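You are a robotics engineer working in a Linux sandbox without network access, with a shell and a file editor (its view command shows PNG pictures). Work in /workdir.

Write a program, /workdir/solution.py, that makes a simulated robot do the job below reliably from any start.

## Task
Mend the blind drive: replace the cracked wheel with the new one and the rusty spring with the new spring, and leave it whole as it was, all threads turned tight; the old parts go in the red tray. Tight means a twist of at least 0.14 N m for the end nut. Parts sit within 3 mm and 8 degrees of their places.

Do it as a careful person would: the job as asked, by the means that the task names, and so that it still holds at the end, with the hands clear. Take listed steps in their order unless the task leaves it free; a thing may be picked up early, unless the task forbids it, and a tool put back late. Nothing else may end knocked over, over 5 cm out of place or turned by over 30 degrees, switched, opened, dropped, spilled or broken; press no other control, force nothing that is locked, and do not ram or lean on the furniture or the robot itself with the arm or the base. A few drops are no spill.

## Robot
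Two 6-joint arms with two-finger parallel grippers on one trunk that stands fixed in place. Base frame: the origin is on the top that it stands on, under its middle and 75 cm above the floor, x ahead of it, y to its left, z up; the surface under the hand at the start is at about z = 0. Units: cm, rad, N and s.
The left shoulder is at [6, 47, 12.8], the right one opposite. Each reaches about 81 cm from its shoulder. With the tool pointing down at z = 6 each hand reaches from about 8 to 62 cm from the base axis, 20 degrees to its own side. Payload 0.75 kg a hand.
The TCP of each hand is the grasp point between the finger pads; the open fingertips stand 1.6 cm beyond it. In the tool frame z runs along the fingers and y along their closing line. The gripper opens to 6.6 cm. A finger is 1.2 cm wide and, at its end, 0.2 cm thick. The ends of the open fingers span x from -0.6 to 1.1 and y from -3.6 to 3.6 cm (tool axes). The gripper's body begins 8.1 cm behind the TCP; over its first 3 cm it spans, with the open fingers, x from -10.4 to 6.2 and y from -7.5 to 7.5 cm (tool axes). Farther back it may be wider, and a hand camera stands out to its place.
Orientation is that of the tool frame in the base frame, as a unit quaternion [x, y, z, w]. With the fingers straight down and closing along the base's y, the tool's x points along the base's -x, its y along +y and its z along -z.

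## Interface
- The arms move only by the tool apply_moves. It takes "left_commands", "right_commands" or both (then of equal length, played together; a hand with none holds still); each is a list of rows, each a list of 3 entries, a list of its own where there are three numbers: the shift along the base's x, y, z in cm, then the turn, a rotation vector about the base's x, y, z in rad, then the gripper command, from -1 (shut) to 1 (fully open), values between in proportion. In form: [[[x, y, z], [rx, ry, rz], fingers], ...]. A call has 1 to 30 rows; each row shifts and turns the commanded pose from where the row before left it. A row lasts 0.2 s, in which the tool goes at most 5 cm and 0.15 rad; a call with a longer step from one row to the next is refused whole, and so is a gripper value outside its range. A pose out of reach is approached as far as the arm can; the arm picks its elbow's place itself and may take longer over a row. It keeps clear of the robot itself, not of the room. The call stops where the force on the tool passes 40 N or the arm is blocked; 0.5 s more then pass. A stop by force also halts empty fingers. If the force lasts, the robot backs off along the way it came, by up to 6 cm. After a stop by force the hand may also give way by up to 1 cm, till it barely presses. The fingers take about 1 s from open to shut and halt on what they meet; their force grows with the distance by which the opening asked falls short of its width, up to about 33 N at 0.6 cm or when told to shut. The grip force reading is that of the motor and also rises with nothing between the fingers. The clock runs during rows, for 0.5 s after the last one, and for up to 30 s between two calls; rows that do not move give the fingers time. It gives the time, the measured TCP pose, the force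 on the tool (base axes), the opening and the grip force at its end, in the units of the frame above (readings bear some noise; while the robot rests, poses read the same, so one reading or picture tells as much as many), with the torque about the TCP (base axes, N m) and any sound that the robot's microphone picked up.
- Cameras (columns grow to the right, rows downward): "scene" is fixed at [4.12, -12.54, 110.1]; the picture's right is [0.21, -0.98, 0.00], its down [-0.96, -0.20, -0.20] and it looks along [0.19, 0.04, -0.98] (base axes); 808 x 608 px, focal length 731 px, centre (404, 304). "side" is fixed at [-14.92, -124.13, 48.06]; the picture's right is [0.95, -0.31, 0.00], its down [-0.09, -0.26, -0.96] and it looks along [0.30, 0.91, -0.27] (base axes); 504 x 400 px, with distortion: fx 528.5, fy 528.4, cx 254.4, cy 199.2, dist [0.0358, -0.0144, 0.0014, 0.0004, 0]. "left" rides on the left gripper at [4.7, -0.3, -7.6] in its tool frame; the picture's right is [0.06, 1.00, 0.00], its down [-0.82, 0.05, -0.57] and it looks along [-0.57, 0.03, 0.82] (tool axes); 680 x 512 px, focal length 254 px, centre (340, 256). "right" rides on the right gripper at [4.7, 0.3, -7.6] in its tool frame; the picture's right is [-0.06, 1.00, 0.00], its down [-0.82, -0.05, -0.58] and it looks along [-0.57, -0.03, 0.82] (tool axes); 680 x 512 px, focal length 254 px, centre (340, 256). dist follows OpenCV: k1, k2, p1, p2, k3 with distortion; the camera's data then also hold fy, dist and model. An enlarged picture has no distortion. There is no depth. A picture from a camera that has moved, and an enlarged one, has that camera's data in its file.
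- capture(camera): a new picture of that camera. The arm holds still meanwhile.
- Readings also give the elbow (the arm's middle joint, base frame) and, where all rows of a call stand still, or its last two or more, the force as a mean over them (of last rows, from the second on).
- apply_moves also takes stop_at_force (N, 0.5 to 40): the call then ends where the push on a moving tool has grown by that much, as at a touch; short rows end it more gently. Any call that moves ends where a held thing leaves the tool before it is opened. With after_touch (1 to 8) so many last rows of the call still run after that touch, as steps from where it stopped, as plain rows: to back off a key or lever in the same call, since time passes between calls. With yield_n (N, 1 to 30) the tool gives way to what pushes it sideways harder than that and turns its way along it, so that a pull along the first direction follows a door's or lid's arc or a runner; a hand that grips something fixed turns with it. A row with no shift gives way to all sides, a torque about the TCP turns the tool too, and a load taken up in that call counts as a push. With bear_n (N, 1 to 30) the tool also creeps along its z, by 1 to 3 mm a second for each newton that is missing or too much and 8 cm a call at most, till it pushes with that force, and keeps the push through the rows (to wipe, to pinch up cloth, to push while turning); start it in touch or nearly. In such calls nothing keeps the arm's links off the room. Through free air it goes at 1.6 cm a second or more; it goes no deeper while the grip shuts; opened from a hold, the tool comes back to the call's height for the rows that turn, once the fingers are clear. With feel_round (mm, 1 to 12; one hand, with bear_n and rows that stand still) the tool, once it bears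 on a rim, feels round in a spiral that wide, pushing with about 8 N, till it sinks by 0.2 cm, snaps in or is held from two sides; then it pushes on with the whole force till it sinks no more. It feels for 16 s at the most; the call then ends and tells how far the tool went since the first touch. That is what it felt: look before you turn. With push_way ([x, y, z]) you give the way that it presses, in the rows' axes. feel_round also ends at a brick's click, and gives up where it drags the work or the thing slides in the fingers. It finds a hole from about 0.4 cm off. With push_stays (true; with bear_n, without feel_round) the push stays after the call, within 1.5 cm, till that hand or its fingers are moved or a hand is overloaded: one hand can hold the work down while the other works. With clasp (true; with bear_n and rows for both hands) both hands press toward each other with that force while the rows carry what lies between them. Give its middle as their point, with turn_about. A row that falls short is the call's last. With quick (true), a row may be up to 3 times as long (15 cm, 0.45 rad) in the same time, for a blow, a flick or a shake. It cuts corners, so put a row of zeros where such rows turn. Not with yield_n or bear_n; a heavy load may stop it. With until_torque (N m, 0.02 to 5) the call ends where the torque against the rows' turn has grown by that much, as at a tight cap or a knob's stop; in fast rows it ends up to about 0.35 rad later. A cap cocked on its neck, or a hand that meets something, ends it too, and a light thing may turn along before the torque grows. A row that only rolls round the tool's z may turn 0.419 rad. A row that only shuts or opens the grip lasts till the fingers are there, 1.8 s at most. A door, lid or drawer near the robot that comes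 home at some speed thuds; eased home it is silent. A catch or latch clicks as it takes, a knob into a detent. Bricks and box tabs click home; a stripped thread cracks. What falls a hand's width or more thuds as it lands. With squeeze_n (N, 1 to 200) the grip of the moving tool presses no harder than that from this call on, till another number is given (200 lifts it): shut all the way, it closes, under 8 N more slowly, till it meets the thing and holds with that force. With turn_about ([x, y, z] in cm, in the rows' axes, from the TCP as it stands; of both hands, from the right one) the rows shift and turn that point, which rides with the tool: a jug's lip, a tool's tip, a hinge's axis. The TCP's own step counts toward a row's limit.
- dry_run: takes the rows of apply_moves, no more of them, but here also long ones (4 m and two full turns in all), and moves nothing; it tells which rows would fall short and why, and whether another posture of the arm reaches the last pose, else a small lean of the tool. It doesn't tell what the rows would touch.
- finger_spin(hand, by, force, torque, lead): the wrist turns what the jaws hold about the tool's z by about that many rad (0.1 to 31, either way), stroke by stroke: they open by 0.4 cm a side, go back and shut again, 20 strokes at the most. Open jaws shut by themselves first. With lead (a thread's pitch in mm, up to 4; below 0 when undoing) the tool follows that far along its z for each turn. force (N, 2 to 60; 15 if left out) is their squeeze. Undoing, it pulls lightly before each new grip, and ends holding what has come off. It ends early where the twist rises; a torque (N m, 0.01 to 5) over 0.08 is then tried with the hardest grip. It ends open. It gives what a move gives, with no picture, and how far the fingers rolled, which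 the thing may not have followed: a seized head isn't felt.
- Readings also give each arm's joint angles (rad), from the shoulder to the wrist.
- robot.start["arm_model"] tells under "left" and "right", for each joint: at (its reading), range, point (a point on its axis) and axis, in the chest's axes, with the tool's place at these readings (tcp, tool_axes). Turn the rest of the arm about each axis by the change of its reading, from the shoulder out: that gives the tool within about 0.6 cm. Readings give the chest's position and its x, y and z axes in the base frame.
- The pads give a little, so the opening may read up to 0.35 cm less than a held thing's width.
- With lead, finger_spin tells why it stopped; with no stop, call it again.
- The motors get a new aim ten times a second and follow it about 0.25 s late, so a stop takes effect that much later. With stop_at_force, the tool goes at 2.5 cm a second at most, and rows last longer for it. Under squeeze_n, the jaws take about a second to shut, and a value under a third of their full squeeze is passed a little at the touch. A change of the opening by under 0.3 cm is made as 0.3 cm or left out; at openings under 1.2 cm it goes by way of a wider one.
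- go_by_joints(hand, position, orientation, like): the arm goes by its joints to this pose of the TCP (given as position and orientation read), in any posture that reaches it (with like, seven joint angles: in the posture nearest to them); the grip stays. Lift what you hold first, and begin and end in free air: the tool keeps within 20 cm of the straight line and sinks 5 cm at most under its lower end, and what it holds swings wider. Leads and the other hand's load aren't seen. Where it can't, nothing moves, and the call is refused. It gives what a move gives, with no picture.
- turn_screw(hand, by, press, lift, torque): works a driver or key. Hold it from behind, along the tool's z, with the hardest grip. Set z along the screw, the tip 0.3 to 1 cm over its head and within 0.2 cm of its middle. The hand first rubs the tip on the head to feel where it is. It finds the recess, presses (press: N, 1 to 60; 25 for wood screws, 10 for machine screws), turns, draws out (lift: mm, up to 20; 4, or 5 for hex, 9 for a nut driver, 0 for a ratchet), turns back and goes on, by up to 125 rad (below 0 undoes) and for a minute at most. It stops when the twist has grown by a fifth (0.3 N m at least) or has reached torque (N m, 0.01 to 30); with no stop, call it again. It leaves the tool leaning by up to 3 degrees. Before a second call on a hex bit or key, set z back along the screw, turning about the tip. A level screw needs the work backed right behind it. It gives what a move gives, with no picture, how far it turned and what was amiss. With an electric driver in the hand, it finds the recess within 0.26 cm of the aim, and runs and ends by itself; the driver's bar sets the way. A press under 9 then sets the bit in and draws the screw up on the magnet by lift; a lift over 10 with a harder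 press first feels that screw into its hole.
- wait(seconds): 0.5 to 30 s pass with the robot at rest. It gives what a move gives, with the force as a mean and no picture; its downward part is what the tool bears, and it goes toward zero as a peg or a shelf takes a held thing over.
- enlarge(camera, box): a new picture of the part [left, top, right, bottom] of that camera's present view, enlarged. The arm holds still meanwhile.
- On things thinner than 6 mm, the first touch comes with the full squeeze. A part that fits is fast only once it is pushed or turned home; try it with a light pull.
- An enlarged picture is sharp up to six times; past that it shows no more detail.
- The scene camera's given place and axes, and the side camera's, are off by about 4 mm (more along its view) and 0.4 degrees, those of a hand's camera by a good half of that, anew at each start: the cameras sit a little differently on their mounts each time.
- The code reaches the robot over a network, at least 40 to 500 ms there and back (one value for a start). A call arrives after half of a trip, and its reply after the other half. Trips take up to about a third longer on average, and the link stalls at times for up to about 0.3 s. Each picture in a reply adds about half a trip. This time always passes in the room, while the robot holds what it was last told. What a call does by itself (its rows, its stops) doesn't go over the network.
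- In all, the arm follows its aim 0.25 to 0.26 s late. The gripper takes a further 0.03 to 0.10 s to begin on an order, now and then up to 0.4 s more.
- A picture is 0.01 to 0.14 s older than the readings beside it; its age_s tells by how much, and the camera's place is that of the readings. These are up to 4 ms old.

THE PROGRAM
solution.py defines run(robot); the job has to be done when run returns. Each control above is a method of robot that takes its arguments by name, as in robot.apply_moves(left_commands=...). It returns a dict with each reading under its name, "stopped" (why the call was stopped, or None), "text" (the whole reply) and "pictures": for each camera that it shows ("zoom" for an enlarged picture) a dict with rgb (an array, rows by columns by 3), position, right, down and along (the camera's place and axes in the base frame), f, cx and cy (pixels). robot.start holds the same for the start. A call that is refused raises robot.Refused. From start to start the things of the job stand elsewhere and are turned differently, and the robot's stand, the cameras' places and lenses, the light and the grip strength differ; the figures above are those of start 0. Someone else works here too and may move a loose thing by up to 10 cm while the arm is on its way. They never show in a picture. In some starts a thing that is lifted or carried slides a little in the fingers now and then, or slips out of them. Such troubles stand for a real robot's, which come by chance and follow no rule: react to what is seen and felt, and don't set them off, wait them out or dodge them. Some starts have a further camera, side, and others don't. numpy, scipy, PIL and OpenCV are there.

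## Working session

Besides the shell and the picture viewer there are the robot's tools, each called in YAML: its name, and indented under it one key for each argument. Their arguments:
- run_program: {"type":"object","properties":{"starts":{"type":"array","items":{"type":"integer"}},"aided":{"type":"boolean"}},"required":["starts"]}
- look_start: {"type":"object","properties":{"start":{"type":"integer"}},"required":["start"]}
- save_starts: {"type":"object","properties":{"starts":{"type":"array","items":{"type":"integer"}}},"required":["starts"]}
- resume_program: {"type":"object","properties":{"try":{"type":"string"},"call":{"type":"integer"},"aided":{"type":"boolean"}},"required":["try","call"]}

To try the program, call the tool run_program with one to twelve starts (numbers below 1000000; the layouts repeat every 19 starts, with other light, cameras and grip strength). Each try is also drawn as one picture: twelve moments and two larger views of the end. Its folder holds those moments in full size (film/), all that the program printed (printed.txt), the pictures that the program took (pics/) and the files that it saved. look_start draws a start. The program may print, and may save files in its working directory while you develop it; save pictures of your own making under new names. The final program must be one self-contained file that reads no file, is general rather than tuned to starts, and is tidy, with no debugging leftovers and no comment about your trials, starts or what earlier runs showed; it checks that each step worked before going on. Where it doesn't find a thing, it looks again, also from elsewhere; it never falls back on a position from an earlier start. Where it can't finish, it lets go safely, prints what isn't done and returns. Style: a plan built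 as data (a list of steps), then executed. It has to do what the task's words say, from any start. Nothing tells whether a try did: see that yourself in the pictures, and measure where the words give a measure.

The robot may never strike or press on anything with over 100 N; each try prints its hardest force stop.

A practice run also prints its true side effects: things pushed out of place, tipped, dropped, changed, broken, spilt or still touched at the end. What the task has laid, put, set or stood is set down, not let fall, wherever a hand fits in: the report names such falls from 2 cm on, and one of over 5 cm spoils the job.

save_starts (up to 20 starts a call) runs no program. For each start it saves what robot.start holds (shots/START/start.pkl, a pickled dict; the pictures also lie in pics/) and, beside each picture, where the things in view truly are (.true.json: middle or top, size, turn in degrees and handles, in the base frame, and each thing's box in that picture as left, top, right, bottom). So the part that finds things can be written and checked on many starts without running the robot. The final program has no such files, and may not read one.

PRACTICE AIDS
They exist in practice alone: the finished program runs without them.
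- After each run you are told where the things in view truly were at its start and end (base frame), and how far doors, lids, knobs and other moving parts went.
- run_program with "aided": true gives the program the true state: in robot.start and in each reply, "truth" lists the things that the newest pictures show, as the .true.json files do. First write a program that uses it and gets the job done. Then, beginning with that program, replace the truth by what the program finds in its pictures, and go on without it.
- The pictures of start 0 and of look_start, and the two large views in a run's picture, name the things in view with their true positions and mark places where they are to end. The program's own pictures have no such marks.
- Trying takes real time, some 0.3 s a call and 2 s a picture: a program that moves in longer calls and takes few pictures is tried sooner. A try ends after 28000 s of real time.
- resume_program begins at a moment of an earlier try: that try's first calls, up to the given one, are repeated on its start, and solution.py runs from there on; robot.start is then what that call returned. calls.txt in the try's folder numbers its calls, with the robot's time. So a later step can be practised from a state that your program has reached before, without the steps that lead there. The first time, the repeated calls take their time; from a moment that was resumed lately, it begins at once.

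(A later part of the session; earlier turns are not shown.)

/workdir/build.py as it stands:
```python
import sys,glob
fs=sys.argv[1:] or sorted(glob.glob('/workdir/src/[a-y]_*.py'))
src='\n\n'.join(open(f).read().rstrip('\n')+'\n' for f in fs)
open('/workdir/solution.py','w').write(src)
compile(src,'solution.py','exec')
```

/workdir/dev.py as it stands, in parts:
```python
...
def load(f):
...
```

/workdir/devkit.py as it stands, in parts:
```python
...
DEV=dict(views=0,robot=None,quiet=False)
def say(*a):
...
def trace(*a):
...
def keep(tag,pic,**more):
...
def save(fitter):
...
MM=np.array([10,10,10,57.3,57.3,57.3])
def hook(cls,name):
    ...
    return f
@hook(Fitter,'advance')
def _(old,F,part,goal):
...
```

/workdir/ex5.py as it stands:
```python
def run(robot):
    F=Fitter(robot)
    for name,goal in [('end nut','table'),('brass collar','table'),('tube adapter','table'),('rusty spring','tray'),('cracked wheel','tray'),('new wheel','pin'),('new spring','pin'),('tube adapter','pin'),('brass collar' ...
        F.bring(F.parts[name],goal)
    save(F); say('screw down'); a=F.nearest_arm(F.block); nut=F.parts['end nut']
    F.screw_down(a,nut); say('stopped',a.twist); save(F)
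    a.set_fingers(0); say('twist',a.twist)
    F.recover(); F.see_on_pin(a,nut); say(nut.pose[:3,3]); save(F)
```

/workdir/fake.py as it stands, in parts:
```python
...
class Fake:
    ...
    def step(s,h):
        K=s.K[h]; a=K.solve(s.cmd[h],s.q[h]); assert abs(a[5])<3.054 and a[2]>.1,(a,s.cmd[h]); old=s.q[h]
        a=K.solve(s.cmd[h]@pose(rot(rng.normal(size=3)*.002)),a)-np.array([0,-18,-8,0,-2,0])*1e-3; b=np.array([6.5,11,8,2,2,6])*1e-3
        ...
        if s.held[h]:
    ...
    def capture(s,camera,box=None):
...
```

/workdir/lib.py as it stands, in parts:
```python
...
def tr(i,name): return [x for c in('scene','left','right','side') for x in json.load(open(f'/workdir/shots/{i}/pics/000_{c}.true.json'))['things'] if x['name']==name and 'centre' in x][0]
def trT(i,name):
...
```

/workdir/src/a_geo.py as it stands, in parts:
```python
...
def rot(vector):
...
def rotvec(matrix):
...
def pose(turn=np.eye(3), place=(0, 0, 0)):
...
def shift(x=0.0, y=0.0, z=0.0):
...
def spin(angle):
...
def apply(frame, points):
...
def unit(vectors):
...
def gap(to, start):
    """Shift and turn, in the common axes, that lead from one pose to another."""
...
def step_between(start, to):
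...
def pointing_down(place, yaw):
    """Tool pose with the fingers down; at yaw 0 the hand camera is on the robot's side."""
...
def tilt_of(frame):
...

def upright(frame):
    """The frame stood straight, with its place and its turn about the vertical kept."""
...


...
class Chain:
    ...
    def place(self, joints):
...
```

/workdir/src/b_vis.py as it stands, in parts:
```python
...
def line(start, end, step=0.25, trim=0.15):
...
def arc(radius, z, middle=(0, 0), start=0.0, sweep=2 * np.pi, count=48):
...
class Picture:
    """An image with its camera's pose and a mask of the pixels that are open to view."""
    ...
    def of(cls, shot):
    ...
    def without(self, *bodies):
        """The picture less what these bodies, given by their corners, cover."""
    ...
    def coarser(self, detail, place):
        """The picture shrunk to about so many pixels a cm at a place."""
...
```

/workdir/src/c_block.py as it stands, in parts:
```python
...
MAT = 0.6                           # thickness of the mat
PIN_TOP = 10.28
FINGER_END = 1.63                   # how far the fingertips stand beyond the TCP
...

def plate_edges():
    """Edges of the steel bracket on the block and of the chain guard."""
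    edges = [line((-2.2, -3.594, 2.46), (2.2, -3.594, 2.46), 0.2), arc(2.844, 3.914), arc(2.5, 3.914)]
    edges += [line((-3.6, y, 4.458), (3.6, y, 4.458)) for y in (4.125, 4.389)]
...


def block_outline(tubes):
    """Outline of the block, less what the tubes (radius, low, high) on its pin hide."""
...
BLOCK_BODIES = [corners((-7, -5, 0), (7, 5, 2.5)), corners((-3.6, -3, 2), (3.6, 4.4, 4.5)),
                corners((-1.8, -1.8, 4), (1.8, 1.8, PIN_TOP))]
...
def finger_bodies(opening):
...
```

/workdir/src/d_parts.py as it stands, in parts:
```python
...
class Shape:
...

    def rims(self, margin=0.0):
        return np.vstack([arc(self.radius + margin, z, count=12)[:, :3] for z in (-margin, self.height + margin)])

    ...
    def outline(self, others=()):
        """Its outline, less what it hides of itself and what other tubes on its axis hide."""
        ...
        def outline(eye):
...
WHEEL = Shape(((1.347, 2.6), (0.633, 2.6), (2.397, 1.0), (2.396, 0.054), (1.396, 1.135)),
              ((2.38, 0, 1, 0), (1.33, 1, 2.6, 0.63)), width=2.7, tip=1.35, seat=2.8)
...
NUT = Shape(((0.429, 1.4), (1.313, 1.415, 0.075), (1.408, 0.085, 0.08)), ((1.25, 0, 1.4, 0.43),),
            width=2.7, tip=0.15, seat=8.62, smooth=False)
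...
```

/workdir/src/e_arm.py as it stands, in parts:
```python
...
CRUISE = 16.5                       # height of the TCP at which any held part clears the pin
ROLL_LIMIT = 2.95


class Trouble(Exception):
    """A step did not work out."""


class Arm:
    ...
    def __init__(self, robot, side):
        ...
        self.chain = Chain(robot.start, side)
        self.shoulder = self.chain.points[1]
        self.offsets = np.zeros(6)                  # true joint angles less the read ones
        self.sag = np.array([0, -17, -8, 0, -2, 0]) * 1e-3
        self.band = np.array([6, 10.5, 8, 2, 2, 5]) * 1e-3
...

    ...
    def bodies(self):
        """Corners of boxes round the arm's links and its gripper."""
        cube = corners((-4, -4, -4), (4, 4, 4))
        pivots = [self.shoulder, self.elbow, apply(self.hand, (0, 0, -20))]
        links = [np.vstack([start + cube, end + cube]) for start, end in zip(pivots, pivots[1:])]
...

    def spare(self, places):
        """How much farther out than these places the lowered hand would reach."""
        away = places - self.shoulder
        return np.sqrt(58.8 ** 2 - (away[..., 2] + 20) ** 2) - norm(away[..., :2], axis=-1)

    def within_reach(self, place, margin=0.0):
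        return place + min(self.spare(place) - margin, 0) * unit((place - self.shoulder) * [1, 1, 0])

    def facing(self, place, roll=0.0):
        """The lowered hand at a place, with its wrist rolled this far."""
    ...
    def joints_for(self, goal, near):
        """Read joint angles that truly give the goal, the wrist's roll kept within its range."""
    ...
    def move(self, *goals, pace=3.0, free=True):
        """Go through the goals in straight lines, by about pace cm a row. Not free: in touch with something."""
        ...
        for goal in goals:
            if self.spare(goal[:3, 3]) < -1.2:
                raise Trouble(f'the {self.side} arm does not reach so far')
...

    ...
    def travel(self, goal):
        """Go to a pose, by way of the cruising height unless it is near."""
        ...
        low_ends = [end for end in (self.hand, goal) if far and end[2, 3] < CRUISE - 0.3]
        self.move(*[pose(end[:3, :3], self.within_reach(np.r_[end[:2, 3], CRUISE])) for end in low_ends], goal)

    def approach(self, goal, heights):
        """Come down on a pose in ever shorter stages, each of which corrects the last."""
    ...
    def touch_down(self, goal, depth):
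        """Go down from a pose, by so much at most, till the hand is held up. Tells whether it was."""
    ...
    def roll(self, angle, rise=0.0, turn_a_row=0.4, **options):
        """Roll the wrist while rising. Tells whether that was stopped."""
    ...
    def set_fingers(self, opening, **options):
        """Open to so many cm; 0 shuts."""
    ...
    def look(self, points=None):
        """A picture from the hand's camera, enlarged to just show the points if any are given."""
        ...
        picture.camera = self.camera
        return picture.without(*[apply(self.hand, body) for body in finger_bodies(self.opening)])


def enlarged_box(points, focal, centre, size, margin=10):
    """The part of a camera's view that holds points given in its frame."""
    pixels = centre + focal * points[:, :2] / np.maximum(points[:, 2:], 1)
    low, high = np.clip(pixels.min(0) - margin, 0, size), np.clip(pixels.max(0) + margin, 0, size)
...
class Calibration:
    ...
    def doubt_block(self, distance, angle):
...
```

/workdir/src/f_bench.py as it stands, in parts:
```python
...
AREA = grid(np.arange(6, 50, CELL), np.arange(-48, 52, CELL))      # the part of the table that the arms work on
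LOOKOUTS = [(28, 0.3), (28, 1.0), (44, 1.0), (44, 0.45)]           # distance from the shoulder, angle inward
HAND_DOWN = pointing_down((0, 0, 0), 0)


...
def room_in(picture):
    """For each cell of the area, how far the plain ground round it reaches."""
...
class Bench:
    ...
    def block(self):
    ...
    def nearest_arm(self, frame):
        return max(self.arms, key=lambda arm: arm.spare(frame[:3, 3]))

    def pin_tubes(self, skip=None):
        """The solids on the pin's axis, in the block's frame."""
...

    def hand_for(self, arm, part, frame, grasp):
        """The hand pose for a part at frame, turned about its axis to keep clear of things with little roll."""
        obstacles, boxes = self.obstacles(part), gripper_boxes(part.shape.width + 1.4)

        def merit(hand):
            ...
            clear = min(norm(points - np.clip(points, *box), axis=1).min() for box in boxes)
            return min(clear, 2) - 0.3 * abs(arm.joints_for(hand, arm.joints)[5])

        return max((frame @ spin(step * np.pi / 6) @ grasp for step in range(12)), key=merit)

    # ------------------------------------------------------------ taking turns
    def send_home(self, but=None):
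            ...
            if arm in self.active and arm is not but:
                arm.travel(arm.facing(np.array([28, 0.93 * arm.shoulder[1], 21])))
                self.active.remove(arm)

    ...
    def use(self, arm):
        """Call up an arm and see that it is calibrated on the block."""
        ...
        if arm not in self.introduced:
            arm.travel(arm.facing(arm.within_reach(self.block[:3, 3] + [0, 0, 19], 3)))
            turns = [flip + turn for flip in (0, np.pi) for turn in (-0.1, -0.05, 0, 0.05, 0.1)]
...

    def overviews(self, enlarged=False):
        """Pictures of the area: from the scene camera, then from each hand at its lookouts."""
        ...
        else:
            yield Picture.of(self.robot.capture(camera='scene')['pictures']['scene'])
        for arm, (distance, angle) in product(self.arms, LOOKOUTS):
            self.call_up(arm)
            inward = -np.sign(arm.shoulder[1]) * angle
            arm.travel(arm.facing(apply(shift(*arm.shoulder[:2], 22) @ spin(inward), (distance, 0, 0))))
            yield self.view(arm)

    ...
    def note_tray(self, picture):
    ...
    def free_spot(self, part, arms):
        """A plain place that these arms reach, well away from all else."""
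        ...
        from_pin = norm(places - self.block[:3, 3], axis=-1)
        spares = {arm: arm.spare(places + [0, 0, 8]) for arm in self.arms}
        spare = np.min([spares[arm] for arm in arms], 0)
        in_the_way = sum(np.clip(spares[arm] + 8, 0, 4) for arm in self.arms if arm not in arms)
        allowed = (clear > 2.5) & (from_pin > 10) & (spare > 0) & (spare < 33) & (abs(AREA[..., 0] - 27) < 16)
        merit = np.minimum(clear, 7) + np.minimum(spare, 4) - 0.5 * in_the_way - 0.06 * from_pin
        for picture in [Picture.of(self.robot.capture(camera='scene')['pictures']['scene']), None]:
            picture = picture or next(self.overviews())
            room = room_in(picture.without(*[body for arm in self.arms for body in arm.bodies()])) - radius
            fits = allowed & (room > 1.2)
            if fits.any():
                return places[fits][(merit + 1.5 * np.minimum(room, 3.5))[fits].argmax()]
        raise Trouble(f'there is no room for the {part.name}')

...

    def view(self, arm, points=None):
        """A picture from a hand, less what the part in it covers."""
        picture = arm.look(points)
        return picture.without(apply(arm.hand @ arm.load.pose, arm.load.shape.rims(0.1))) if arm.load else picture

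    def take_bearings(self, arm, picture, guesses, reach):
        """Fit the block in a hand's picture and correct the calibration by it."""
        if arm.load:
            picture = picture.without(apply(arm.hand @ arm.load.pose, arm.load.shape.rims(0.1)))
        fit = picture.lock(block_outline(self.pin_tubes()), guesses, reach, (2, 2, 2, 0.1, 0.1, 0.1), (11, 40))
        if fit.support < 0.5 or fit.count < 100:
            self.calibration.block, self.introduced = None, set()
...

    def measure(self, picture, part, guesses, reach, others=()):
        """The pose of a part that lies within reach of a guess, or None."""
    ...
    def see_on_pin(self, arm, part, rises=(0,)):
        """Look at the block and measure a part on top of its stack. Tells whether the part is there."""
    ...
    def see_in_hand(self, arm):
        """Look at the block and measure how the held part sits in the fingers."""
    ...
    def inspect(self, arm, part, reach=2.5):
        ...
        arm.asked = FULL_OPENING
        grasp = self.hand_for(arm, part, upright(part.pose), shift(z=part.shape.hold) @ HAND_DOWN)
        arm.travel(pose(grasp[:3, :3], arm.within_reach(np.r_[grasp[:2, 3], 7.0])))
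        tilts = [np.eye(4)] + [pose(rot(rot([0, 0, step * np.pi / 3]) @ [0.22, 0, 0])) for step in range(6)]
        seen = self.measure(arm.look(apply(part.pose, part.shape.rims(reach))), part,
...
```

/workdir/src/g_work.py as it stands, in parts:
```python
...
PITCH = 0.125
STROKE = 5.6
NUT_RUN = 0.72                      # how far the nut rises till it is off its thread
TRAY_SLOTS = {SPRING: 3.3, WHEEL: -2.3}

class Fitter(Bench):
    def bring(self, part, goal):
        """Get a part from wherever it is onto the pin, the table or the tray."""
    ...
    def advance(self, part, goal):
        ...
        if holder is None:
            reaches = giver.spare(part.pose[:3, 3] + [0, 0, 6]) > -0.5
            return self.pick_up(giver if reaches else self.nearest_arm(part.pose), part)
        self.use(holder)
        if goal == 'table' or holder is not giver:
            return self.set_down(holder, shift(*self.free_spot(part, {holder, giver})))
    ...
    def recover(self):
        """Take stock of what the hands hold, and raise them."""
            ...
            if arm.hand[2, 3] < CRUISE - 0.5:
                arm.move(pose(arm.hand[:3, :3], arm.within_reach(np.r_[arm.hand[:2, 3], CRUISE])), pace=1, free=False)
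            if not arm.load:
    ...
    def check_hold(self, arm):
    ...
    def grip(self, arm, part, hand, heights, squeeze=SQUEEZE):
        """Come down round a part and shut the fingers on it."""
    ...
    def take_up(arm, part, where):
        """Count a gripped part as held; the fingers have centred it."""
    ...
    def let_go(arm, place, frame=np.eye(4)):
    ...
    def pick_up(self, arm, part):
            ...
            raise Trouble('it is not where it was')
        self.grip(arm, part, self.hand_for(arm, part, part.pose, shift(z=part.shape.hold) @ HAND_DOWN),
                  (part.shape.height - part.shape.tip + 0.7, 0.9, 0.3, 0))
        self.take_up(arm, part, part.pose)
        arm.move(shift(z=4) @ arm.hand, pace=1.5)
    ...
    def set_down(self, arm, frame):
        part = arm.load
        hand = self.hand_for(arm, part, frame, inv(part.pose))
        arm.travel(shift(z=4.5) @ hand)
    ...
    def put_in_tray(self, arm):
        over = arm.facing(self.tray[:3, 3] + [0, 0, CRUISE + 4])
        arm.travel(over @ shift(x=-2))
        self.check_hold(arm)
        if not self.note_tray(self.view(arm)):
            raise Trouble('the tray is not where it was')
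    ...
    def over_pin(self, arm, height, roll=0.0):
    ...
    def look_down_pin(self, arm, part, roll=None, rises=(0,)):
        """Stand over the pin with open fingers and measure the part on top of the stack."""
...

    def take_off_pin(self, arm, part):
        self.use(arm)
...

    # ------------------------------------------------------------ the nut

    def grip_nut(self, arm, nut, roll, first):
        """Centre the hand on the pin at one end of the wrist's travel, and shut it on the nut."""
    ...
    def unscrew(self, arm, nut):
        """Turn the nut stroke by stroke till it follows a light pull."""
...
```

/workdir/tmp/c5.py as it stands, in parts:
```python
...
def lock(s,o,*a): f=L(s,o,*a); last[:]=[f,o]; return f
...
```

```bash
cd /workdir && cut -c1-230 runs/012_start4/printed.txt
```

```text
[172 320s] gripped [('chain g', [25.5, -7.0, 3.8], -108.0, 0), ('cracked', [25.5, -7.0, 4.7], -108.0, 0)] hand 6.36 [-2.0, -1.4, 2.1]
[175 323s] fast lifted [('chain g', [25.4, -7.0, 4.8], -108.0, 5), ('cracked', [25.5, -7.0, 5.9], -107.0, 1)] hand 7.60 [-1.4, 0.3, -3.2]
[177 326s]   after roll [('chain g', [25.5, -7.0, 3.9], -50.0, 0), ('cracked', [25.5, -7.0, 6.0], -51.0, 1)] hand 7.70 [-0.6, -0.1, -2.4]
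[183 333s] put back [('chain g', [25.5, -7.0, 3.9], -50.0, 0), ('cracked', [25.5, -7.0, 4.7], -50.0, 0)] hand 6.35 [0.1, -1.4, -0.6]
[192 358s] slow lifted [('chain g', [25.5, -7.0, 3.9], -50.0, 0), ('cracked', [25.5, -7.0, 5.9], -50.0, 0)] hand 7.64 [-0.2, 3.5, -3.2]
[198 366s] put back [('chain g', [25.5, -7.0, 3.9], -49.0, 0), ('cracked', [25.5, -7.0, 4.7], -49.0, 0)] hand 6.48 [-0.6, -1.4, 0.2]
[205 375s] fast lifted [('chain g', [25.5, -7.0, 5.1], -49.0, 0), ('cracked', [25.5, -7.0, 6.0], -49.0, 0)] hand 7.62 [-1.0, 1.7, -4.1]
[207 377s]   after roll [('chain g', [25.5, -7.0, 5.4], 9.0, 0), ('cracked', [25.5, -7.0, 6.3], 9.0, 0)] hand 7.89 [-0.4, -0.7, -2.5]
[209 380s]   after jerk [('chain g', [25.5, -6.9, 6.7], 9.0, 0), ('cracked', [25.5, -6.9, 7.5], 9.0, 0)] hand 9.18 [-3.8, -4.9, 4.5]
[215 390s]   after side [('chain g', [25.5, -7.0, 5.0], -45.0, 0), ('cracked', [25.5, -7.0, 5.8], -45.0, 0)] hand 7.52 [-2.2, -3.3, -1.3]
[221 397s] put back [('chain g', [25.5, -7.0, 3.9], -44.0, 0), ('cracked', [25.5, -7.0, 4.7], -44.0, 0)] hand 6.33 [1.5, 2.4, 0.5]
[229 410s] twist lifted [('chain g', [25.5, -7.0, 3.9], -45.0, 0), ('cracked', [25.5, -7.0, 6.1], 11.0, 1)] hand 7.74 [-0.1, 0.6, -4.0]
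[235 418s] put back [('chain g', [25.5, -7.0, 3.9], -45.0, 0), ('cracked', [25.5, -7.0, 4.7], 12.0, 0)] hand 6.34 [-0.7, -0.9, -0.3]
[244 443s] slow lifted [('chain g', [25.5, -7.0, 3.9], -45.0, 0), ('cracked', [25.5, -7.0, 6.2], 13.0, 1)] hand 7.78 [-0.9, 0.7, -2.9]
[250 450s] put back [('chain g', [25.5, -7.0, 3.9], -45.0, 0), ('cracked', [25.5, -7.0, 4.7], 13.0, 0)] hand 6.29 [2.1, 3.0, 0.7]
[257 460s] fast lifted [('chain g', [25.5, -7.0, 5.3], -44.0, 0), ('cracked', [25.5, -7.0, 6.1], 15.0, 0)] hand 7.72 [-0.1, 1.6, -2.5]
[259 462s]   after roll [('chain g', [25.5, -7.0, 3.9], 11.0, 0), ('cracked', [25.5, -7.0, 6.3], 73.0, 0)] hand 7.87 [0.4, -0.1, -2.8]
[265 470s] put back [('chain g', [25.5, -7.0, 3.9], 11.0, 0), ('cracked', [25.5, -7.0, 4.7], 73.0, 0)] hand 6.40 [-0.6, -2.0, 0.5]
r 16 z 2 az=1.0+.025*(row-1) left hand would fall short: row 16, 17, 18, 19, 20, 21, 22, 23, 24, 25, 26, 27, 28 (row 16: the arm would meet the robot's body; short by 0.6 cm and 0.035 rad; no clear posture reaches the last pose fr
r 20 z 2 az=1.0+.025*(row-1) left hand would fall short: row 16, 17, 18, 19, 20, 21, 22, 23, 24, 25, 26, 27, 28 (row 16: the arm would meet the robot's body; short by 0.7 cm and 0.035 rad; no clear posture reaches the last pose fr
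r 26 z 2 az=1.0+.025*(row-1) left hand would fall short: row 16, 17, 18, 19, 20, 21, 22, 23, 24, 25, 26, 27, 28 (row 16: the arm would meet the robot's body; short by 1.0 cm and 0.035 rad; no clear posture reaches the last pose fr
r 32 z 2 az=1.0+.025*(row-1) left hand would fall short: row 15, 16, 17, 18, 19, 20, 21, 22, 23, 24, 25, 26, 27, 28 (row 15: the arm would meet the robot's body; short by 0.4 cm and 0.017 rad; no clear posture reaches the last pos
r 40 z 2 az=1.0+.025*(row-1) left hand would fall short: row 15, 16, 17, 18, 19, 20, 21, 22, 23, 24, 25, 26, 27, 28 (row 15: the arm would meet the robot's body; short by 0.5 cm and 0.017 rad; no clear posture reaches the last pos
r 50 z 2 az=1.0+.025*(row-1) left hand would fall short: row 7, 8, 9, 10, 11, 12, 13, 14, 15, 16, 17, 18, 19, 20, 21, 22, 23, 24, 25, 26, 27, 28 (row 7: the arm would meet the other arm; short by 1.1 cm and 0.017 rad; no clear pos
r 55 z 2 az=1.0+.025*(row-1) left hand would fall short: row 3, 4, 5, 6, 7, 8, 9, 10, 11, 12, 13, 14, 15, 16, 17, 18, 19, 20, 21, 22, 23, 24, 25, 26, 27, 28 (row 3: the arm would meet the other arm; short by 1.2 cm and 0.017 rad; 
inward z 2 roll 0.0 r=27-row left hand would fall short: row 14, 15, 16, 17, 18, 19, 20, 21, 22 (row 14: the arm would meet the robot's body; short by 0.4 cm and 0.0 rad; no clear posture reaches the last pose from here)
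inward z 2 roll 1.5 r=27-row left hand would fall short: row 10, 11, 12, 13, 14, 15, 16, 17, 18, 19, 20, 21, 22 (row 10: the arm would meet the robot's body; short by 0.7 cm and 0.0 rad; no clear posture reaches the last pose from
inward z 2 roll -1.5 r=27-row left hand would fall short: row 10, 11, 12, 13, 14, 15, 16, 17, 18, 19, 20, 21, 22 (row 10: the arm would meet the robot's body; short by 0.8 cm and 0.0 rad; no clear posture reaches the last pose fro
inward z 2 roll 2.8 r=27-row left hand would fall short: row 13, 14, 15, 16, 17, 18, 19, 20, 21, 22 (row 13: the arm would meet the robot's body; short by 1.0 cm and 0.0 rad; no clear posture reaches the last pose from here)
r 16 z 16 az=1.0+.025*(row-1) left hand would fall short: row 16, 17, 18, 19, 20, 21, 22, 23, 24, 25, 26, 27, 28 (row 16: the arm would meet the robot's body; short by 0.6 cm and 0.035 rad; no clear posture reaches the last pose f
r 20 z 16 az=1.0+.025*(row-1) left hand would fall short: row 16, 17, 18, 19, 20, 21, 22, 23, 24, 25, 26, 27, 28 (row 16: the arm would meet the robot's body; short by 0.7 cm and 0.035 rad; no clear posture reaches the last pose f
r 26 z 16 az=1.0+.025*(row-1) left hand would fall short: row 16, 17, 18, 19, 20, 21, 22, 23, 24, 25, 26, 27, 28 (row 16: the arm would meet the robot's body; short by 1.0 cm and 0.035 rad; no clear posture reaches the last pose f
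r 32 z 16 az=1.0+.025*(row-1) left hand would fall short: row 15, 16, 17, 18, 19, 20, 21, 22, 23, 24, 25, 26, 27, 28 (row 15: the arm would meet the robot's body; short by 0.3 cm and 0.017 rad; no clear posture reaches the last po
r 40 z 16 az=1.0+.025*(row-1) left hand would fall short: row 15, 16, 17, 18, 19, 20, 21, 22, 23, 24, 25, 26, 27, 28 (row 15: the arm would meet the robot's body; short by 0.5 cm and 0.017 rad; no clear posture reaches the last po
r 50 z 16 az=1.0+.025*(row-1) left hand would fall short: row 6, 7, 8, 9, 10, 11, 12, 13, 14, 15, 16, 17, 18, 19, 20, 21, 22, 23, 24, 25, 26, 27, 28 (row 6: the arm would meet the other arm; short by 0.8 cm and 0.017 rad; no clear
r 55 z 16 az=1.0+.025*(row-1) left hand would fall short: row 2, 3, 4, 5, 6, 7, 8, 9, 10, 11, 12, 13, 14, 15, 16, 17, 18, 19, 20, 21, 22, 23, 24, 25, 26, 27, 28 (row 2: the arm would meet the other arm; short by 0.9 cm and 0.017 r
inward z 16 roll 0.0 r=27-row every row is in reach
inward z 16 roll 1.5 r=27-row left hand would fall short: row 22 (row 22: the arm would meet the robot's body; short by 0.4 cm and 0.0 rad; no clear posture reaches the last pose from here)
inward z 16 roll -1.5 r=27-row left hand would fall short: row 22 (row 22: the arm would meet the robot's body; short by 0.5 cm and 0.0 rad; no clear posture reaches the last pose from here)
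inward z 16 roll 2.8 r=27-row every row is in reach
```

```bash
cd /workdir && python3 - <<'E'
def edit(p,*pairs):
    s=open(p).read()
    for a,b in pairs:
        assert s.count(a)==1,(p,a,s.count(a))
        s=s.replace(a,b)
    open(p,'w').write(s)
edit('src/e_arm.py',
("""ROLL_LIMIT = 2.95
""","""ROLL_LIMIT = 2.95
WRIST = np.array([0, 0, 20.0])      # from the TCP of a lowered hand to its wrist
REACH, NEAREST = 58.8, 18.5         # of the wrist from the shoulder, and from the shoulder's axis
INWARD_LIMIT = 1.33                 # how far the shoulder turns toward the trunk
LEEWAY = 1.2                        # how far the arm can go beyond what is planned with
"""),
("""        self.shoulder = self.chain.points[1]
""","""        self.shoulder = self.chain.points[1]
        self.inward = -np.sign(self.shoulder[1])
"""),
("apply(self.hand, (0, 0, -20))]","apply(self.hand, -WRIST)]"),
('''    def spare(self, places):
        """How much farther out than these places the lowered hand would reach."""
        away = places - self.shoulder
        return np.sqrt(58.8 ** 2 - (away[..., 2] + 20) ** 2) - norm(away[..., :2], axis=-1)

    def within_reach(self, place, margin=0.0):
        return place + min(self.spare(place) - margin, 0) * unit((place - self.shoulder) * [1, 1, 0])
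''','''    def bearing(self, wrists):
        """Distance from the shoulder's axis and inward angle of wrist places, each with its limit."""
        x, y, z = np.moveaxis(wrists - self.shoulder, -1, 0)
        radius = np.hypot(x, y)
        return (radius, np.sqrt(np.maximum(REACH ** 2 - z ** 2, 0)),
                np.arctan2(self.inward * y, x), INWARD_LIMIT + self.offsets[0] - LEEWAY / radius)

    def spare(self, wrists):
        """How far these places of the wrist lie within the arm's range."""
        radius, reach, angle, limit = self.bearing(wrists)
        return np.min([reach - radius, radius - NEAREST, (limit - angle) * radius], 0)

    def raised(self, hand, height, margin=0.0):
        """A hand pose at another height, drawn sideways into the arm's range."""
        hand = shift(z=height - hand[2, 3]) @ hand
        wrist = apply(hand, -WRIST)
        radius, reach, angle, limit = self.bearing(wrist)
        radius = np.clip(radius, NEAREST, reach - margin)
        return shift(*(self.polar(radius, min(angle, limit)) - wrist)[:2]) @ hand

    def polar(self, radius, angle, height=0.0):
        return np.r_[self.shoulder[:2] + radius * np.array([np.cos(angle), self.inward * np.sin(angle)]), height]
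'''),
("if self.spare(goal[:3, 3]) < -1.2:","if self.spare(apply(goal, -WRIST)) < -LEEWAY:"),
("self.move(*[pose(end[:3, :3], self.within_reach(np.r_[end[:2, 3], CRUISE])) for end in low_ends], goal)","self.move(*[self.raised(end, CRUISE) for end in low_ends], goal)"),
)
edit('src/d_parts.py',
('''    def rims(self, margin=0.0):''','''    def grasp(self, lean):
        """The hand's pose on it, leaning about the fingers' closing line."""
        pivot = shift(z=self.tip + 0.3 + 0.6 * abs(lean))
        return pivot @ pose(rot([0, lean, 0])) @ pointing_down((0, 0, FINGER_END - 0.3), 0)

    def rims(self, margin=0.0):'''),
)
edit('src/c_block.py',
('''def plate_edges():''','''def guard_outline(_eye):
    return np.vstack([arc(2.844, 3.914, count=120), arc(2.5, 3.914, count=120)])


def plate_edges():'''),
("edges = [line((-2.2, -3.594, 2.46), (2.2, -3.594, 2.46), 0.2), arc(2.844, 3.914), arc(2.5, 3.914)]",
 "edges = [line((-2.2, -3.594, 2.46), (2.2, -3.594, 2.46), 0.2), guard_outline(None)[::3]]"),
)
edit('src/f_bench.py',
("HAND_DOWN = pointing_down((0, 0, 0), 0)\n","LEANS = (0, 0.15, -0.15, 0.3, -0.3, 0.5, -0.5)\n"),
("arm.spare(frame[:3, 3]))","arm.spare(frame[:3, 3] + WRIST))"),
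('''    def hand_for(self, arm, part, frame, grasp):
        """The hand pose for a part at frame, turned about its axis to keep clear of things with little roll."""
''','''    def hand_for(self, arm, part, frame):
        """The hand pose for a part at frame that is in range and clear of things, with little roll or lean."""
        grasps = [inv(part.pose)] if part is arm.load else [part.shape.grasp(lean) for lean in LEANS]
'''),
('''            return min(clear, 2) - 0.3 * abs(arm.joints_for(hand, arm.joints)[5])

        return max((frame @ spin(step * np.pi / 6) @ grasp for step in range(12)), key=merit)
''','''            roll = step_between(arm.facing(apply(hand, -WRIST)), hand)[5]
            return (min(clear, 2) + 4 * min(arm.spare(apply(hand, -WRIST)), 0)
                    - 0.3 * abs(roll) - 8 * lean_of(inv(frame) @ hand))

        return max((frame @ spin(step * np.pi / 6) @ grasp for step in range(12) for grasp in grasps), key=merit)
'''),
("arm.travel(arm.facing(np.array([28, 0.93 * arm.shoulder[1], 21])))","arm.travel(arm.facing(arm.polar(22, 0.15, 21)))"),
("arm.travel(arm.facing(arm.within_reach(self.block[:3, 3] + [0, 0, 19], 3)))","arm.travel(arm.raised(arm.facing(self.block[:3, 3]), 19.6, 3))"),
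('''            inward = -np.sign(arm.shoulder[1]) * angle
            arm.travel(arm.facing(apply(shift(*arm.shoulder[:2], 22) @ spin(inward), (distance, 0, 0))))
''','''            arm.travel(arm.facing(arm.polar(distance, angle, 22)))
'''),
("arm.spare(places + [0, 0, 8])","arm.spare(places + WRIST + [0, 0, 8])"),
('''        allowed = (clear > 2.5) & (from_pin > 10) & (spare > 0) & (spare < 33) & (abs(AREA[..., 0] - 27) < 16)
''','''        allowed = (clear > 2) & (from_pin > 9) & (spare > 0) & (AREA[..., 0] < 39) & (abs(AREA[..., 1]) < 44)
'''),
('''        for picture in [Picture.of(self.robot.capture(camera='scene')['pictures']['scene']), None]:
            picture = picture or next(self.overviews())
            room = room_in(picture.without(*[body for arm in self.arms for body in arm.bodies()])) - radius
            fits = allowed & (room > 1.2)
            if fits.any():
                return places[fits][(merit + 1.5 * np.minimum(room, 3.5))[fits].argmax()]
''','''        for wanted in (2.0, 1.0):
            room = room_in(self.scene().without(*[body for arm in self.arms for body in arm.bodies()])) - radius
            fits = allowed & (room > wanted)
            if fits.any():
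                return places[fits][(merit + 1.5 * np.minimum(room, 3.5))[fits].argmax()]
            self.send_home()
'''),
("yield Picture.of(self.robot.capture(camera='scene')['pictures']['scene'])","yield self.scene()"),
('''    def overviews(self, enlarged=False):''','''    def scene(self):
        return Picture.of(self.robot.capture(camera='scene')['pictures']['scene'])

    def overviews(self, enlarged=False):'''),
('''    def view(self, arm, points=None):
        """A picture from a hand, less what the part in it covers."""
        picture = arm.look(points)
        return picture.without(apply(arm.hand @ arm.load.pose, arm.load.shape.rims(0.1))) if arm.load else picture

''',''),
("yield self.view(arm)","yield arm.past_load(arm.look())"),
('''        if arm.load:
            picture = picture.without(apply(arm.hand @ arm.load.pose, arm.load.shape.rims(0.1)))
        fit = picture.lock(block_outline(self.pin_tubes()), guesses, reach, (2, 2, 2, 0.1, 0.1, 0.1), (11, 40))
''','''        fit = arm.past_load(picture).lock(block_outline(self.pin_tubes()), guesses, reach,
                                          (2, 2, 2, 0.1, 0.1, 0.1), (11, 40))
'''),
('''    def measure(self, picture''','''    def see_guard(self, arm):
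        """Tells whether the chain guard lies in its place."""
        picture = arm.past_load(arm.look(apply(self.block, BLOCK_BODIES[1]))).coarser(40, self.block[:3, 3])
        return picture.fit(guard_outline, self.block, (5, 4, 3, 2), (0.05, 0.05, 0.03, 0.003, 0.003, 0.003)).support > 0.6

    def measure(self, picture'''),
('''        grasp = self.hand_for(arm, part, upright(part.pose), shift(z=part.shape.hold) @ HAND_DOWN)
        arm.travel(pose(grasp[:3, :3], arm.within_reach(np.r_[grasp[:2, 3], 7.0])))
''','''        arm.travel(arm.raised(self.hand_for(arm, part, upright(part.pose)), 7.0))
'''),
)
edit('src/e_arm.py',
('''        return picture.without(*[apply(self.hand, body) for body in finger_bodies(self.opening)])
''','''        return picture.without(*[apply(self.hand, body) for body in finger_bodies(self.opening)])

    def past_load(self, picture):
        """The picture less what the held part covers."""
        return picture.without(apply(self.hand @ self.load.pose, self.load.shape.rims(0.1))) if self.load else picture
'''))
edit('src/a_geo.py',
('''def upright(frame):''','''def lean_of(hand):
    return np.pi - tilt_of(hand)


def upright(frame):'''))
edit('src/g_work.py',
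("giver.spare(part.pose[:3, 3] + [0, 0, 6]) > -0.5","giver.spare(part.pose[:3, 3] + WRIST + [0, 0, 6]) > -0.5"),
("if goal == 'table' or holder is not giver:","if goal == 'table' or holder is not giver or lean_of(part.pose) > 0.25:"),
("arm.move(pose(arm.hand[:3, :3], arm.within_reach(np.r_[arm.hand[:2, 3], CRUISE])), pace=1, free=False)","arm.move(arm.raised(arm.hand, CRUISE), pace=1, free=False)"),
('''        self.grip(arm, part, self.hand_for(arm, part, part.pose, shift(z=part.shape.hold) @ HAND_DOWN),
                  (part.shape.height - part.shape.tip + 0.7, 0.9, 0.3, 0))
''','''        above = part.shape.height - part.shape.tip + 0.7
        self.grip(arm, part, self.hand_for(arm, part, part.pose), (above, 0.9, 0.3, 0))
'''),
("hand = self.hand_for(arm, part, frame, inv(part.pose))","hand = self.hand_for(arm, part, frame)"),
('''        over = arm.facing(self.tray[:3, 3] + [0, 0, CRUISE + 4])
        arm.travel(over @ shift(x=-2))
''','''        arm.travel(arm.raised(arm.facing(self.tray[:3, 3]) @ shift(x=-2), CRUISE + 4.5))
'''),
("self.note_tray(self.view(arm))","self.note_tray(arm.past_load(arm.look()))"),
)
s=open('src/g_work.py').read()
a=s.index("    def take_off_pin("); b=s.index("    # ------------------------------------------------------------ the nut")
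s=s[:a]+'''    def on_axis(self, arm, height):
        """The hand pose that has the held part on the pin's axis at a height, turned as it is now."""
        turn = upright(inv(self.block) @ arm.hand @ arm.load.pose)[:3, :3]
        return self.block @ pose(turn, (0, 0, height)) @ inv(arm.load.pose)

    def slide_to(self, arm, height, stage):
        """Slide the held part along the pin, correcting the hand's place after each stage of about so many cm."""
        start = (inv(self.block) @ arm.hand @ arm.load.pose)[2, 3]
        for level in np.linspace(start, height, int(abs(height - start) / stage) + 2)[1:]:
            goal = self.on_axis(arm, level)
            arm.move(goal, pace=0.4 * stage, free=False)
            if arm.hand[2, 3] > goal[2, 3] + 0.4:
                raise Trouble('it caught on the pin')

    def lower_to_seat(self, arm):
        seat = arm.load.shape.seat + NUT_RUN * (arm.load.shape is NUT)
        self.slide_to(arm, seat + 0.4, 1.1)
        arm.touch_down(self.on_axis(arm, seat + 0.1), 0.3)
        self.let_go(arm, 'pin', self.block)
        arm.move(arm.raised(arm.hand, MAT + PIN_TOP + FINGER_END + 1), pace=1.5)

    def take_off_pin(self, arm, part):
        self.use(arm)
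        if part.shape is NUT:
            self.unscrew(arm, part)
        else:
            self.look_down_pin(arm, part, -TWIST / 2)
            height = max(part.shape.seat, part.pose[2, 3] - 0.15)
            self.grip(arm, part, self.over_pin(arm, height + part.shape.hold, -TWIST / 2), (2.2, 1, 0.3, 0))
            self.take_up(arm, part, self.block @ shift(z=height))
            arm.roll(TWIST, 1.8, TWIST / 28)        # a slow, twisting start leaves the part beneath behind
        if part.shape is WHEEL:
            self.slide_to(arm, WHEEL.seat + 4.5, 2)
            if not self.see_guard(arm):
                self.lower_to_seat(arm)
                raise Trouble('the chain guard came up with it')
        self.slide_to(arm, CRUISE - MAT - part.shape.hold, 2)
        self.check_hold(arm)
        self.calibration.doubt_block(0.15, 0.01)
        self.see_in_hand(arm)

    def put_on_pin(self, arm):
        part = arm.load
        arm.travel(self.hand_for(arm, part, self.block @ shift(z=CRUISE - MAT - part.shape.hold)))
        self.check_hold(arm)
        self.see_in_hand(arm)
        arm.approach(self.on_axis(arm, PIN_TOP), (1.3, 0.7))
        self.see_in_hand(arm)
        arm.approach(self.on_axis(arm, PIN_TOP), (0.5, 0.3, 0.15))
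        self.lower_to_seat(arm)
        self.look_down_pin(arm, part)
        if part.shape is not NUT and abs(part.pose[2, 3] - part.shape.seat) > 0.28:
            self.take_off_pin(arm, part)
            raise Trouble('it did not go down to its seat')

'''+s[b:]
s=s.replace("STROKE = 5.6\n","STROKE = 5.6\nTWIST = 0.9\n")
open('src/g_work.py','w').write(s)
edit('devkit.py',("@hook(Fitter,'advance')","""@hook(Picture,'fit')
def _(old,p,outline,guess,*a):
    f=old(p,outline,guess,*a)
    if outline is guard_outline and DEV['robot'] is not None:
        trace('   see guard %.2f %d'%(f.support,f.count),(gap(f.pose,guess)*MM).round(1)); keep('guard',p,pose=f.pose,edges=outline(None),support=f.support)
    return f
@hook(Fitter,'advance')"""))
edit('fake.py',("assert abs(a[5])<3.054 and a[2]>.1,(a,s.cmd[h])","assert abs(a[5])<3.054 and a[2]>.1 and a[0]<1.34,(a,s.cmd[h])"))
E
grep -n "within_reach\|HAND_DOWN\|self.view(" src/*.py
python3 build.py src/[a-y]_*.py devkit.py ex5.py && (python3 fake.py 1 > tmp/f1.txt 2>&1 & python3 fake.py 3 > tmp/f4.txt 2>&1; wait); tail -n 12 tmp/f1.txt; tail -40 tmp/f4.txt; grep -h "guard\|spot" /tmp/fk[13]/trace.txt
```

```text
[311 536s] tube adapter hand -> pin
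[333 566s] brass collar table -> pin
[341 580s] brass collar hand -> pin
[360 604s] end nut table -> pin
[368 617s] end nut hand -> pin
[385 638s] screw down
   STOP 449 torque
[449 778s] stopped -0.2077761506798384
[450 779s] twist 0.0
[455 784s] [ 0.01 -0.    8.68]
calls 455 pictures 71 sim 784 s real 28 s nut turned -0.21
cracked wheel [2.12 0.04 0.4 ]; new wheel [0.  0.  2.8]; rusty spring [-3.45  0.03  0.4 ]; new spring [0.   0.   5.35]; tube adapter [0.   0.   4.12]; brass collar [0.   0.   7.64]; end nut [0.   0.   8.62]
[0 0s] end nut pin -> table
[5 7s] end nut pin -> table
[6 7s] end nut pin -> table
[77 129s] end nut hand -> table
[91 153s] brass collar pin -> table
[103 178s] brass collar hand -> table
[114 197s] tube adapter pin -> table
[127 222s] tube adapter hand -> table
[140 243s] rusty spring pin -> tray
[153 268s] rusty spring hand -> tray
[165 285s] cracked wheel pin -> tray
[180 314s] cracked wheel hand -> tray
[192 332s] new wheel unknown -> pin
[199 346s] new wheel table -> pin
[207 355s] new wheel hand -> pin
[218 373s] new wheel table -> pin
[227 394s] new wheel hand -> pin
[250 425s] new spring unknown -> pin
[254 434s] new spring table -> pin
[262 444s] new spring hand -> pin
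[273 461s] new spring table -> pin
[282 482s] new spring hand -> pin
[303 509s] tube adapter table -> pin
[311 522s] tube adapter hand -> pin
[333 551s] brass collar table -> pin
[341 564s] brass collar hand -> pin
[360 587s] end nut table -> pin
[368 602s] end nut hand -> pin
[385 624s] screw down
   STOP 449 torque
[449 766s] stopped -0.18511431836370237
[450 767s] twist 0.0
[455 772s] [-0.01 -0.    8.69]
calls 455 pictures 72 sim 772 s real 30 s nut turned -0.18
cracked wheel [2.42 0.02 0.4 ]; new wheel [-0.   0.   2.8]; rusty spring [-3.22  0.02  0.4 ]; new spring [-0.    0.    5.35]; tube adapter [-0.    0.    4.12]; brass collar [-0.    0.    7.64]; end nut [-0.    0.    8.62]
[78]    spot [23.2 22.8  0.6]
[102]    spot [22.  31.6  0.6]
[126]    spot [22.4 15.6  0.6]
[151]    spot [23.2  0.8  0.6]
[198]    see guard 1.00 104 [ 0.1 -0.4 -0.1  0.   0.   0. ]
[203]    spot [22.8  0.8  0.6]
[78]    spot [ 36.8 -39.6   0.6]
[104]    spot [ 16.4 -14.8   0.6]
[130]    spot [ 36.  -17.2   0.6]
[176]    see guard 1.00 106 [ 0.1  0.2 -0.  -0.   0.   0. ]
[208]    spot [36.8 -0.   0.6]
[263]    spot [37.2 -0.   0.6]
```

```bash
cd /workdir && cat > ex5.py <<'E'
def run(robot):
    F=Fitter(robot)
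    for name,goal in [('end nut','table'),('brass collar','table'),('tube adapter','table'),('rusty spring','tray'),('cracked wheel','tray'),('new wheel','pin'),('new spring','pin'),('tube adapter','pin'),('brass collar','pin'),('end nut','pin')]:
        F.bring(F.parts[name],goal)
    save(F); say('screw down'); a=F.nearest_arm(F.block); nut=F.parts['end nut']; lead=PITCH*STROKE/2/np.pi
    for stroke in range(12):
        F.grip_nut(a,nut,STROKE/2,stroke==0); z=nut.pose[2,3]
        a.move(shift(z=-.08)@a.hand,free=False)
        stop=a.roll(-STROKE/2-a.joints[5],-lead,.05 if z<NUT.seat+.2 else .25,until_torque=.08)
        say('stroke',stroke,'nut z %.3f'%z,'q %.3f'%a.joints[5],'twist %.3f'%a.twist,'hand z %.3f'%a.hand[2,3],stop,F.robot.last['stopped'])
        nut.pose=shift(z=-PITCH*(STROKE/2-a.joints[5])/2/np.pi)@nut.pose
        if stop and nut.pose[2,3]<NUT.seat+.1: break
    def yaw(): return np.degrees(rotvec(F.block[:3,:3])[2])
    def ramp(step,lim,n):
        for k in range(n):
            a.roll(step); say('  q %.4f aim %.4f twist %.3f'%(a.joints[5],a.aim[5],a.twist),a.opening)
            if abs(a.twist)>lim: break
    for k in range(2): a.set_fingers(0); say('held q %.4f twist %.3f'%(a.joints[5],a.twist))
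    for lim,n in((.3,15),(.5,15)):
        save(F); F.grip_nut(a,nut,1.0,False); say('nut z %.3f yaw %.2f block yaw %.2f'%(nut.pose[2,3],rotvec(nut.pose[:3,:3])[2],yaw()),F.block[:2,3],'twist %.3f'%a.twist)
        ramp(-.03,lim,n)
    F.grip_nut(a,nut,-1.0,False); say('nut z %.3f yaw %.2f block yaw %.2f'%(nut.pose[2,3],rotvec(nut.pose[:3,:3])[2],yaw()),F.block[:2,3])
    ramp(.03,9,20)
    F.recover(); F.see_on_pin(a,nut); say('nut z %.3f yaw %.2f block yaw %.2f'%(nut.pose[2,3],rotvec(nut.pose[:3,:3])[2],yaw()))
E
python3 build.py src/[a-y]_*.py devkit.py ex5.py && (python3 fake.py 0 > tmp/f1.txt 2>&1 & cat > tmp/spots.py <<'E'
import sys; sys.path.insert(0,'/workdir')
from lib import *
for i in range(19):
    s=start(i)
    class R:
        start=s
        def capture(self,camera): return s
    F=Fitter(R()); F.calibration.block=shift(*tr(i,'blind bracket block')['centre'][:2],MAT)@spin(np.radians(tr(i,'blind bracket block')['yaw'])); F.send_home=lambda:None
    try: F.tray=trT(i,'red tray')
    except: F.tray=shift(18,-28,.6)@spin(-1.57)
    a=F.nearest_arm(F.block); out=[]
    for n in('end nut','brass collar','tube adapter','cracked wheel'):
        p=F.parts[n]
        try: sp=F.free_spot(p,set(F.arms) if n[0]=='c' else {a}); p.place,p.pose='table',shift(*sp); out.append(sp[:2].round())
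        except Trouble: out.append(None)
    print(i,a.side,F.block[:2,3],*out)
E
python3 tmp/spots.py; wait); tail -n 22 tmp/f1.txt
```

```text
0 left [37.3 15.5] [24. 16.] [32. 31.] [23. 26.] [32. -1.]
1 left [33.2  9.1] [34. 25.] [23. 23.] [39. 34.] [22.  1.]
2 left [35.8 11.5] [28. 25.] [36. 31.] [32. 40.] [25.  2.]
3 right [25.2 -4. ] [ 36. -16.] [ 34. -26.] [37. -8.] [37. -0.]
4 right [25.7 -6.5] [ 38. -11.] [ 37. -20.] [ 34. -15.] [37. -0.]
5 right [27.6 -4. ] [ 21. -18.] [ 26. -16.] [21.  8.] None
6 left [31.1  6.7] [22. 20.] [27. 17.] [23. -4.] None
7 left [34.   9.8] [39. 25.] [23. 22.] [27. 32.] [23. -3.]
8 left [28.1  5.5] [39. 14.] [23. 20.] [30. 27.] [22. -6.]
9 left [37.2  5.3] [28. 18.] [26. -1.] [23. 12.] [24.  4.]
10 right [24.2 -8.8] [38. -9.] [ 37. -20.] [ 35. -28.] [21.  7.]
11 left [38.2  8.9] [26. 15.] [29. 24.] [30. 34.] [26. -2.]
12 right [30.2 -4.4] [ 36. -17.] [ 36. -26.] [ 39. -11.] [22.  6.]
13 left [28.4  2.1] [25. 17.] [32. 24.] [22. 28.] None
14 left [29.3  0.4] [23. 16.] [18. 27.] [28. 14.] [21. -8.]
15 left [32.7  4.4] [23. 18.] [20. 10.] [20.  1.] [21. -8.]
16 left [37.  15.9] [23. 16.] [28. 41.] [22. 31.] [26.  2.]
17 left [26.6  8.3] [28. 30.] [39. 19.] [39.  9.] [26. -6.]
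18 left [28.3  4.1] [24. 19.] [39. 16.] [32. 24.] [21. -7.]
[501 828s]   q -0.9536 aim -0.9523 twist 0.360 2.7
[502 830s]   q -0.9261 aim -0.9223 twist 0.341 2.7
[503 831s]   q -0.8942 aim -0.8923 twist 0.000 2.7
[504 832s]   q -0.8679 aim -0.8623 twist 0.303 2.7
[505 833s]   q -0.8340 aim -0.8323 twist 0.281 2.7
[506 834s]   q -0.8051 aim -0.8023 twist 0.261 2.7
[507 836s]   q -0.7766 aim -0.7723 twist 0.243 2.7
[508 837s]   q -0.7465 aim -0.7423 twist 0.223 2.7
[509 838s]   q -0.7182 aim -0.7123 twist 0.204 2.7
[510 839s]   q -0.6874 aim -0.6823 twist 0.000 2.7
[511 840s]   q -0.6523 aim -0.6523 twist 0.000 2.7
[512 842s]   q -0.6270 aim -0.6223 twist 0.144 2.7
[513 843s]   q -0.5971 aim -0.5923 twist 0.124 2.7
[514 844s]   q -0.5663 aim -0.5623 twist 0.104 2.7
[515 845s]   q -0.5345 aim -0.5323 twist 0.083 2.7
[516 846s]   q -0.5058 aim -0.5023 twist 0.000 2.7
[517 848s]   q -0.4766 aim -0.4723 twist 0.000 2.7
[518 849s]   q -0.4483 aim -0.4423 twist 0.070 2.7
[519 850s]   q -0.4187 aim -0.4123 twist 0.070 2.7
[523 855s] nut z 8.688 yaw 2.22 block yaw -89.28
calls 523 pictures 77 sim 855 s real 30 s nut turned 0.10
cracked wheel [2.42 0.17 0.4 ]; new wheel [0.  0.  2.8]; rusty spring [-3.28  0.15  0.4 ]; new spring [0.   0.   5.35]; tube adapter [0.   0.   4.12]; brass collar [0.   0.   7.64]; end nut [0.   0.   8.62]
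```

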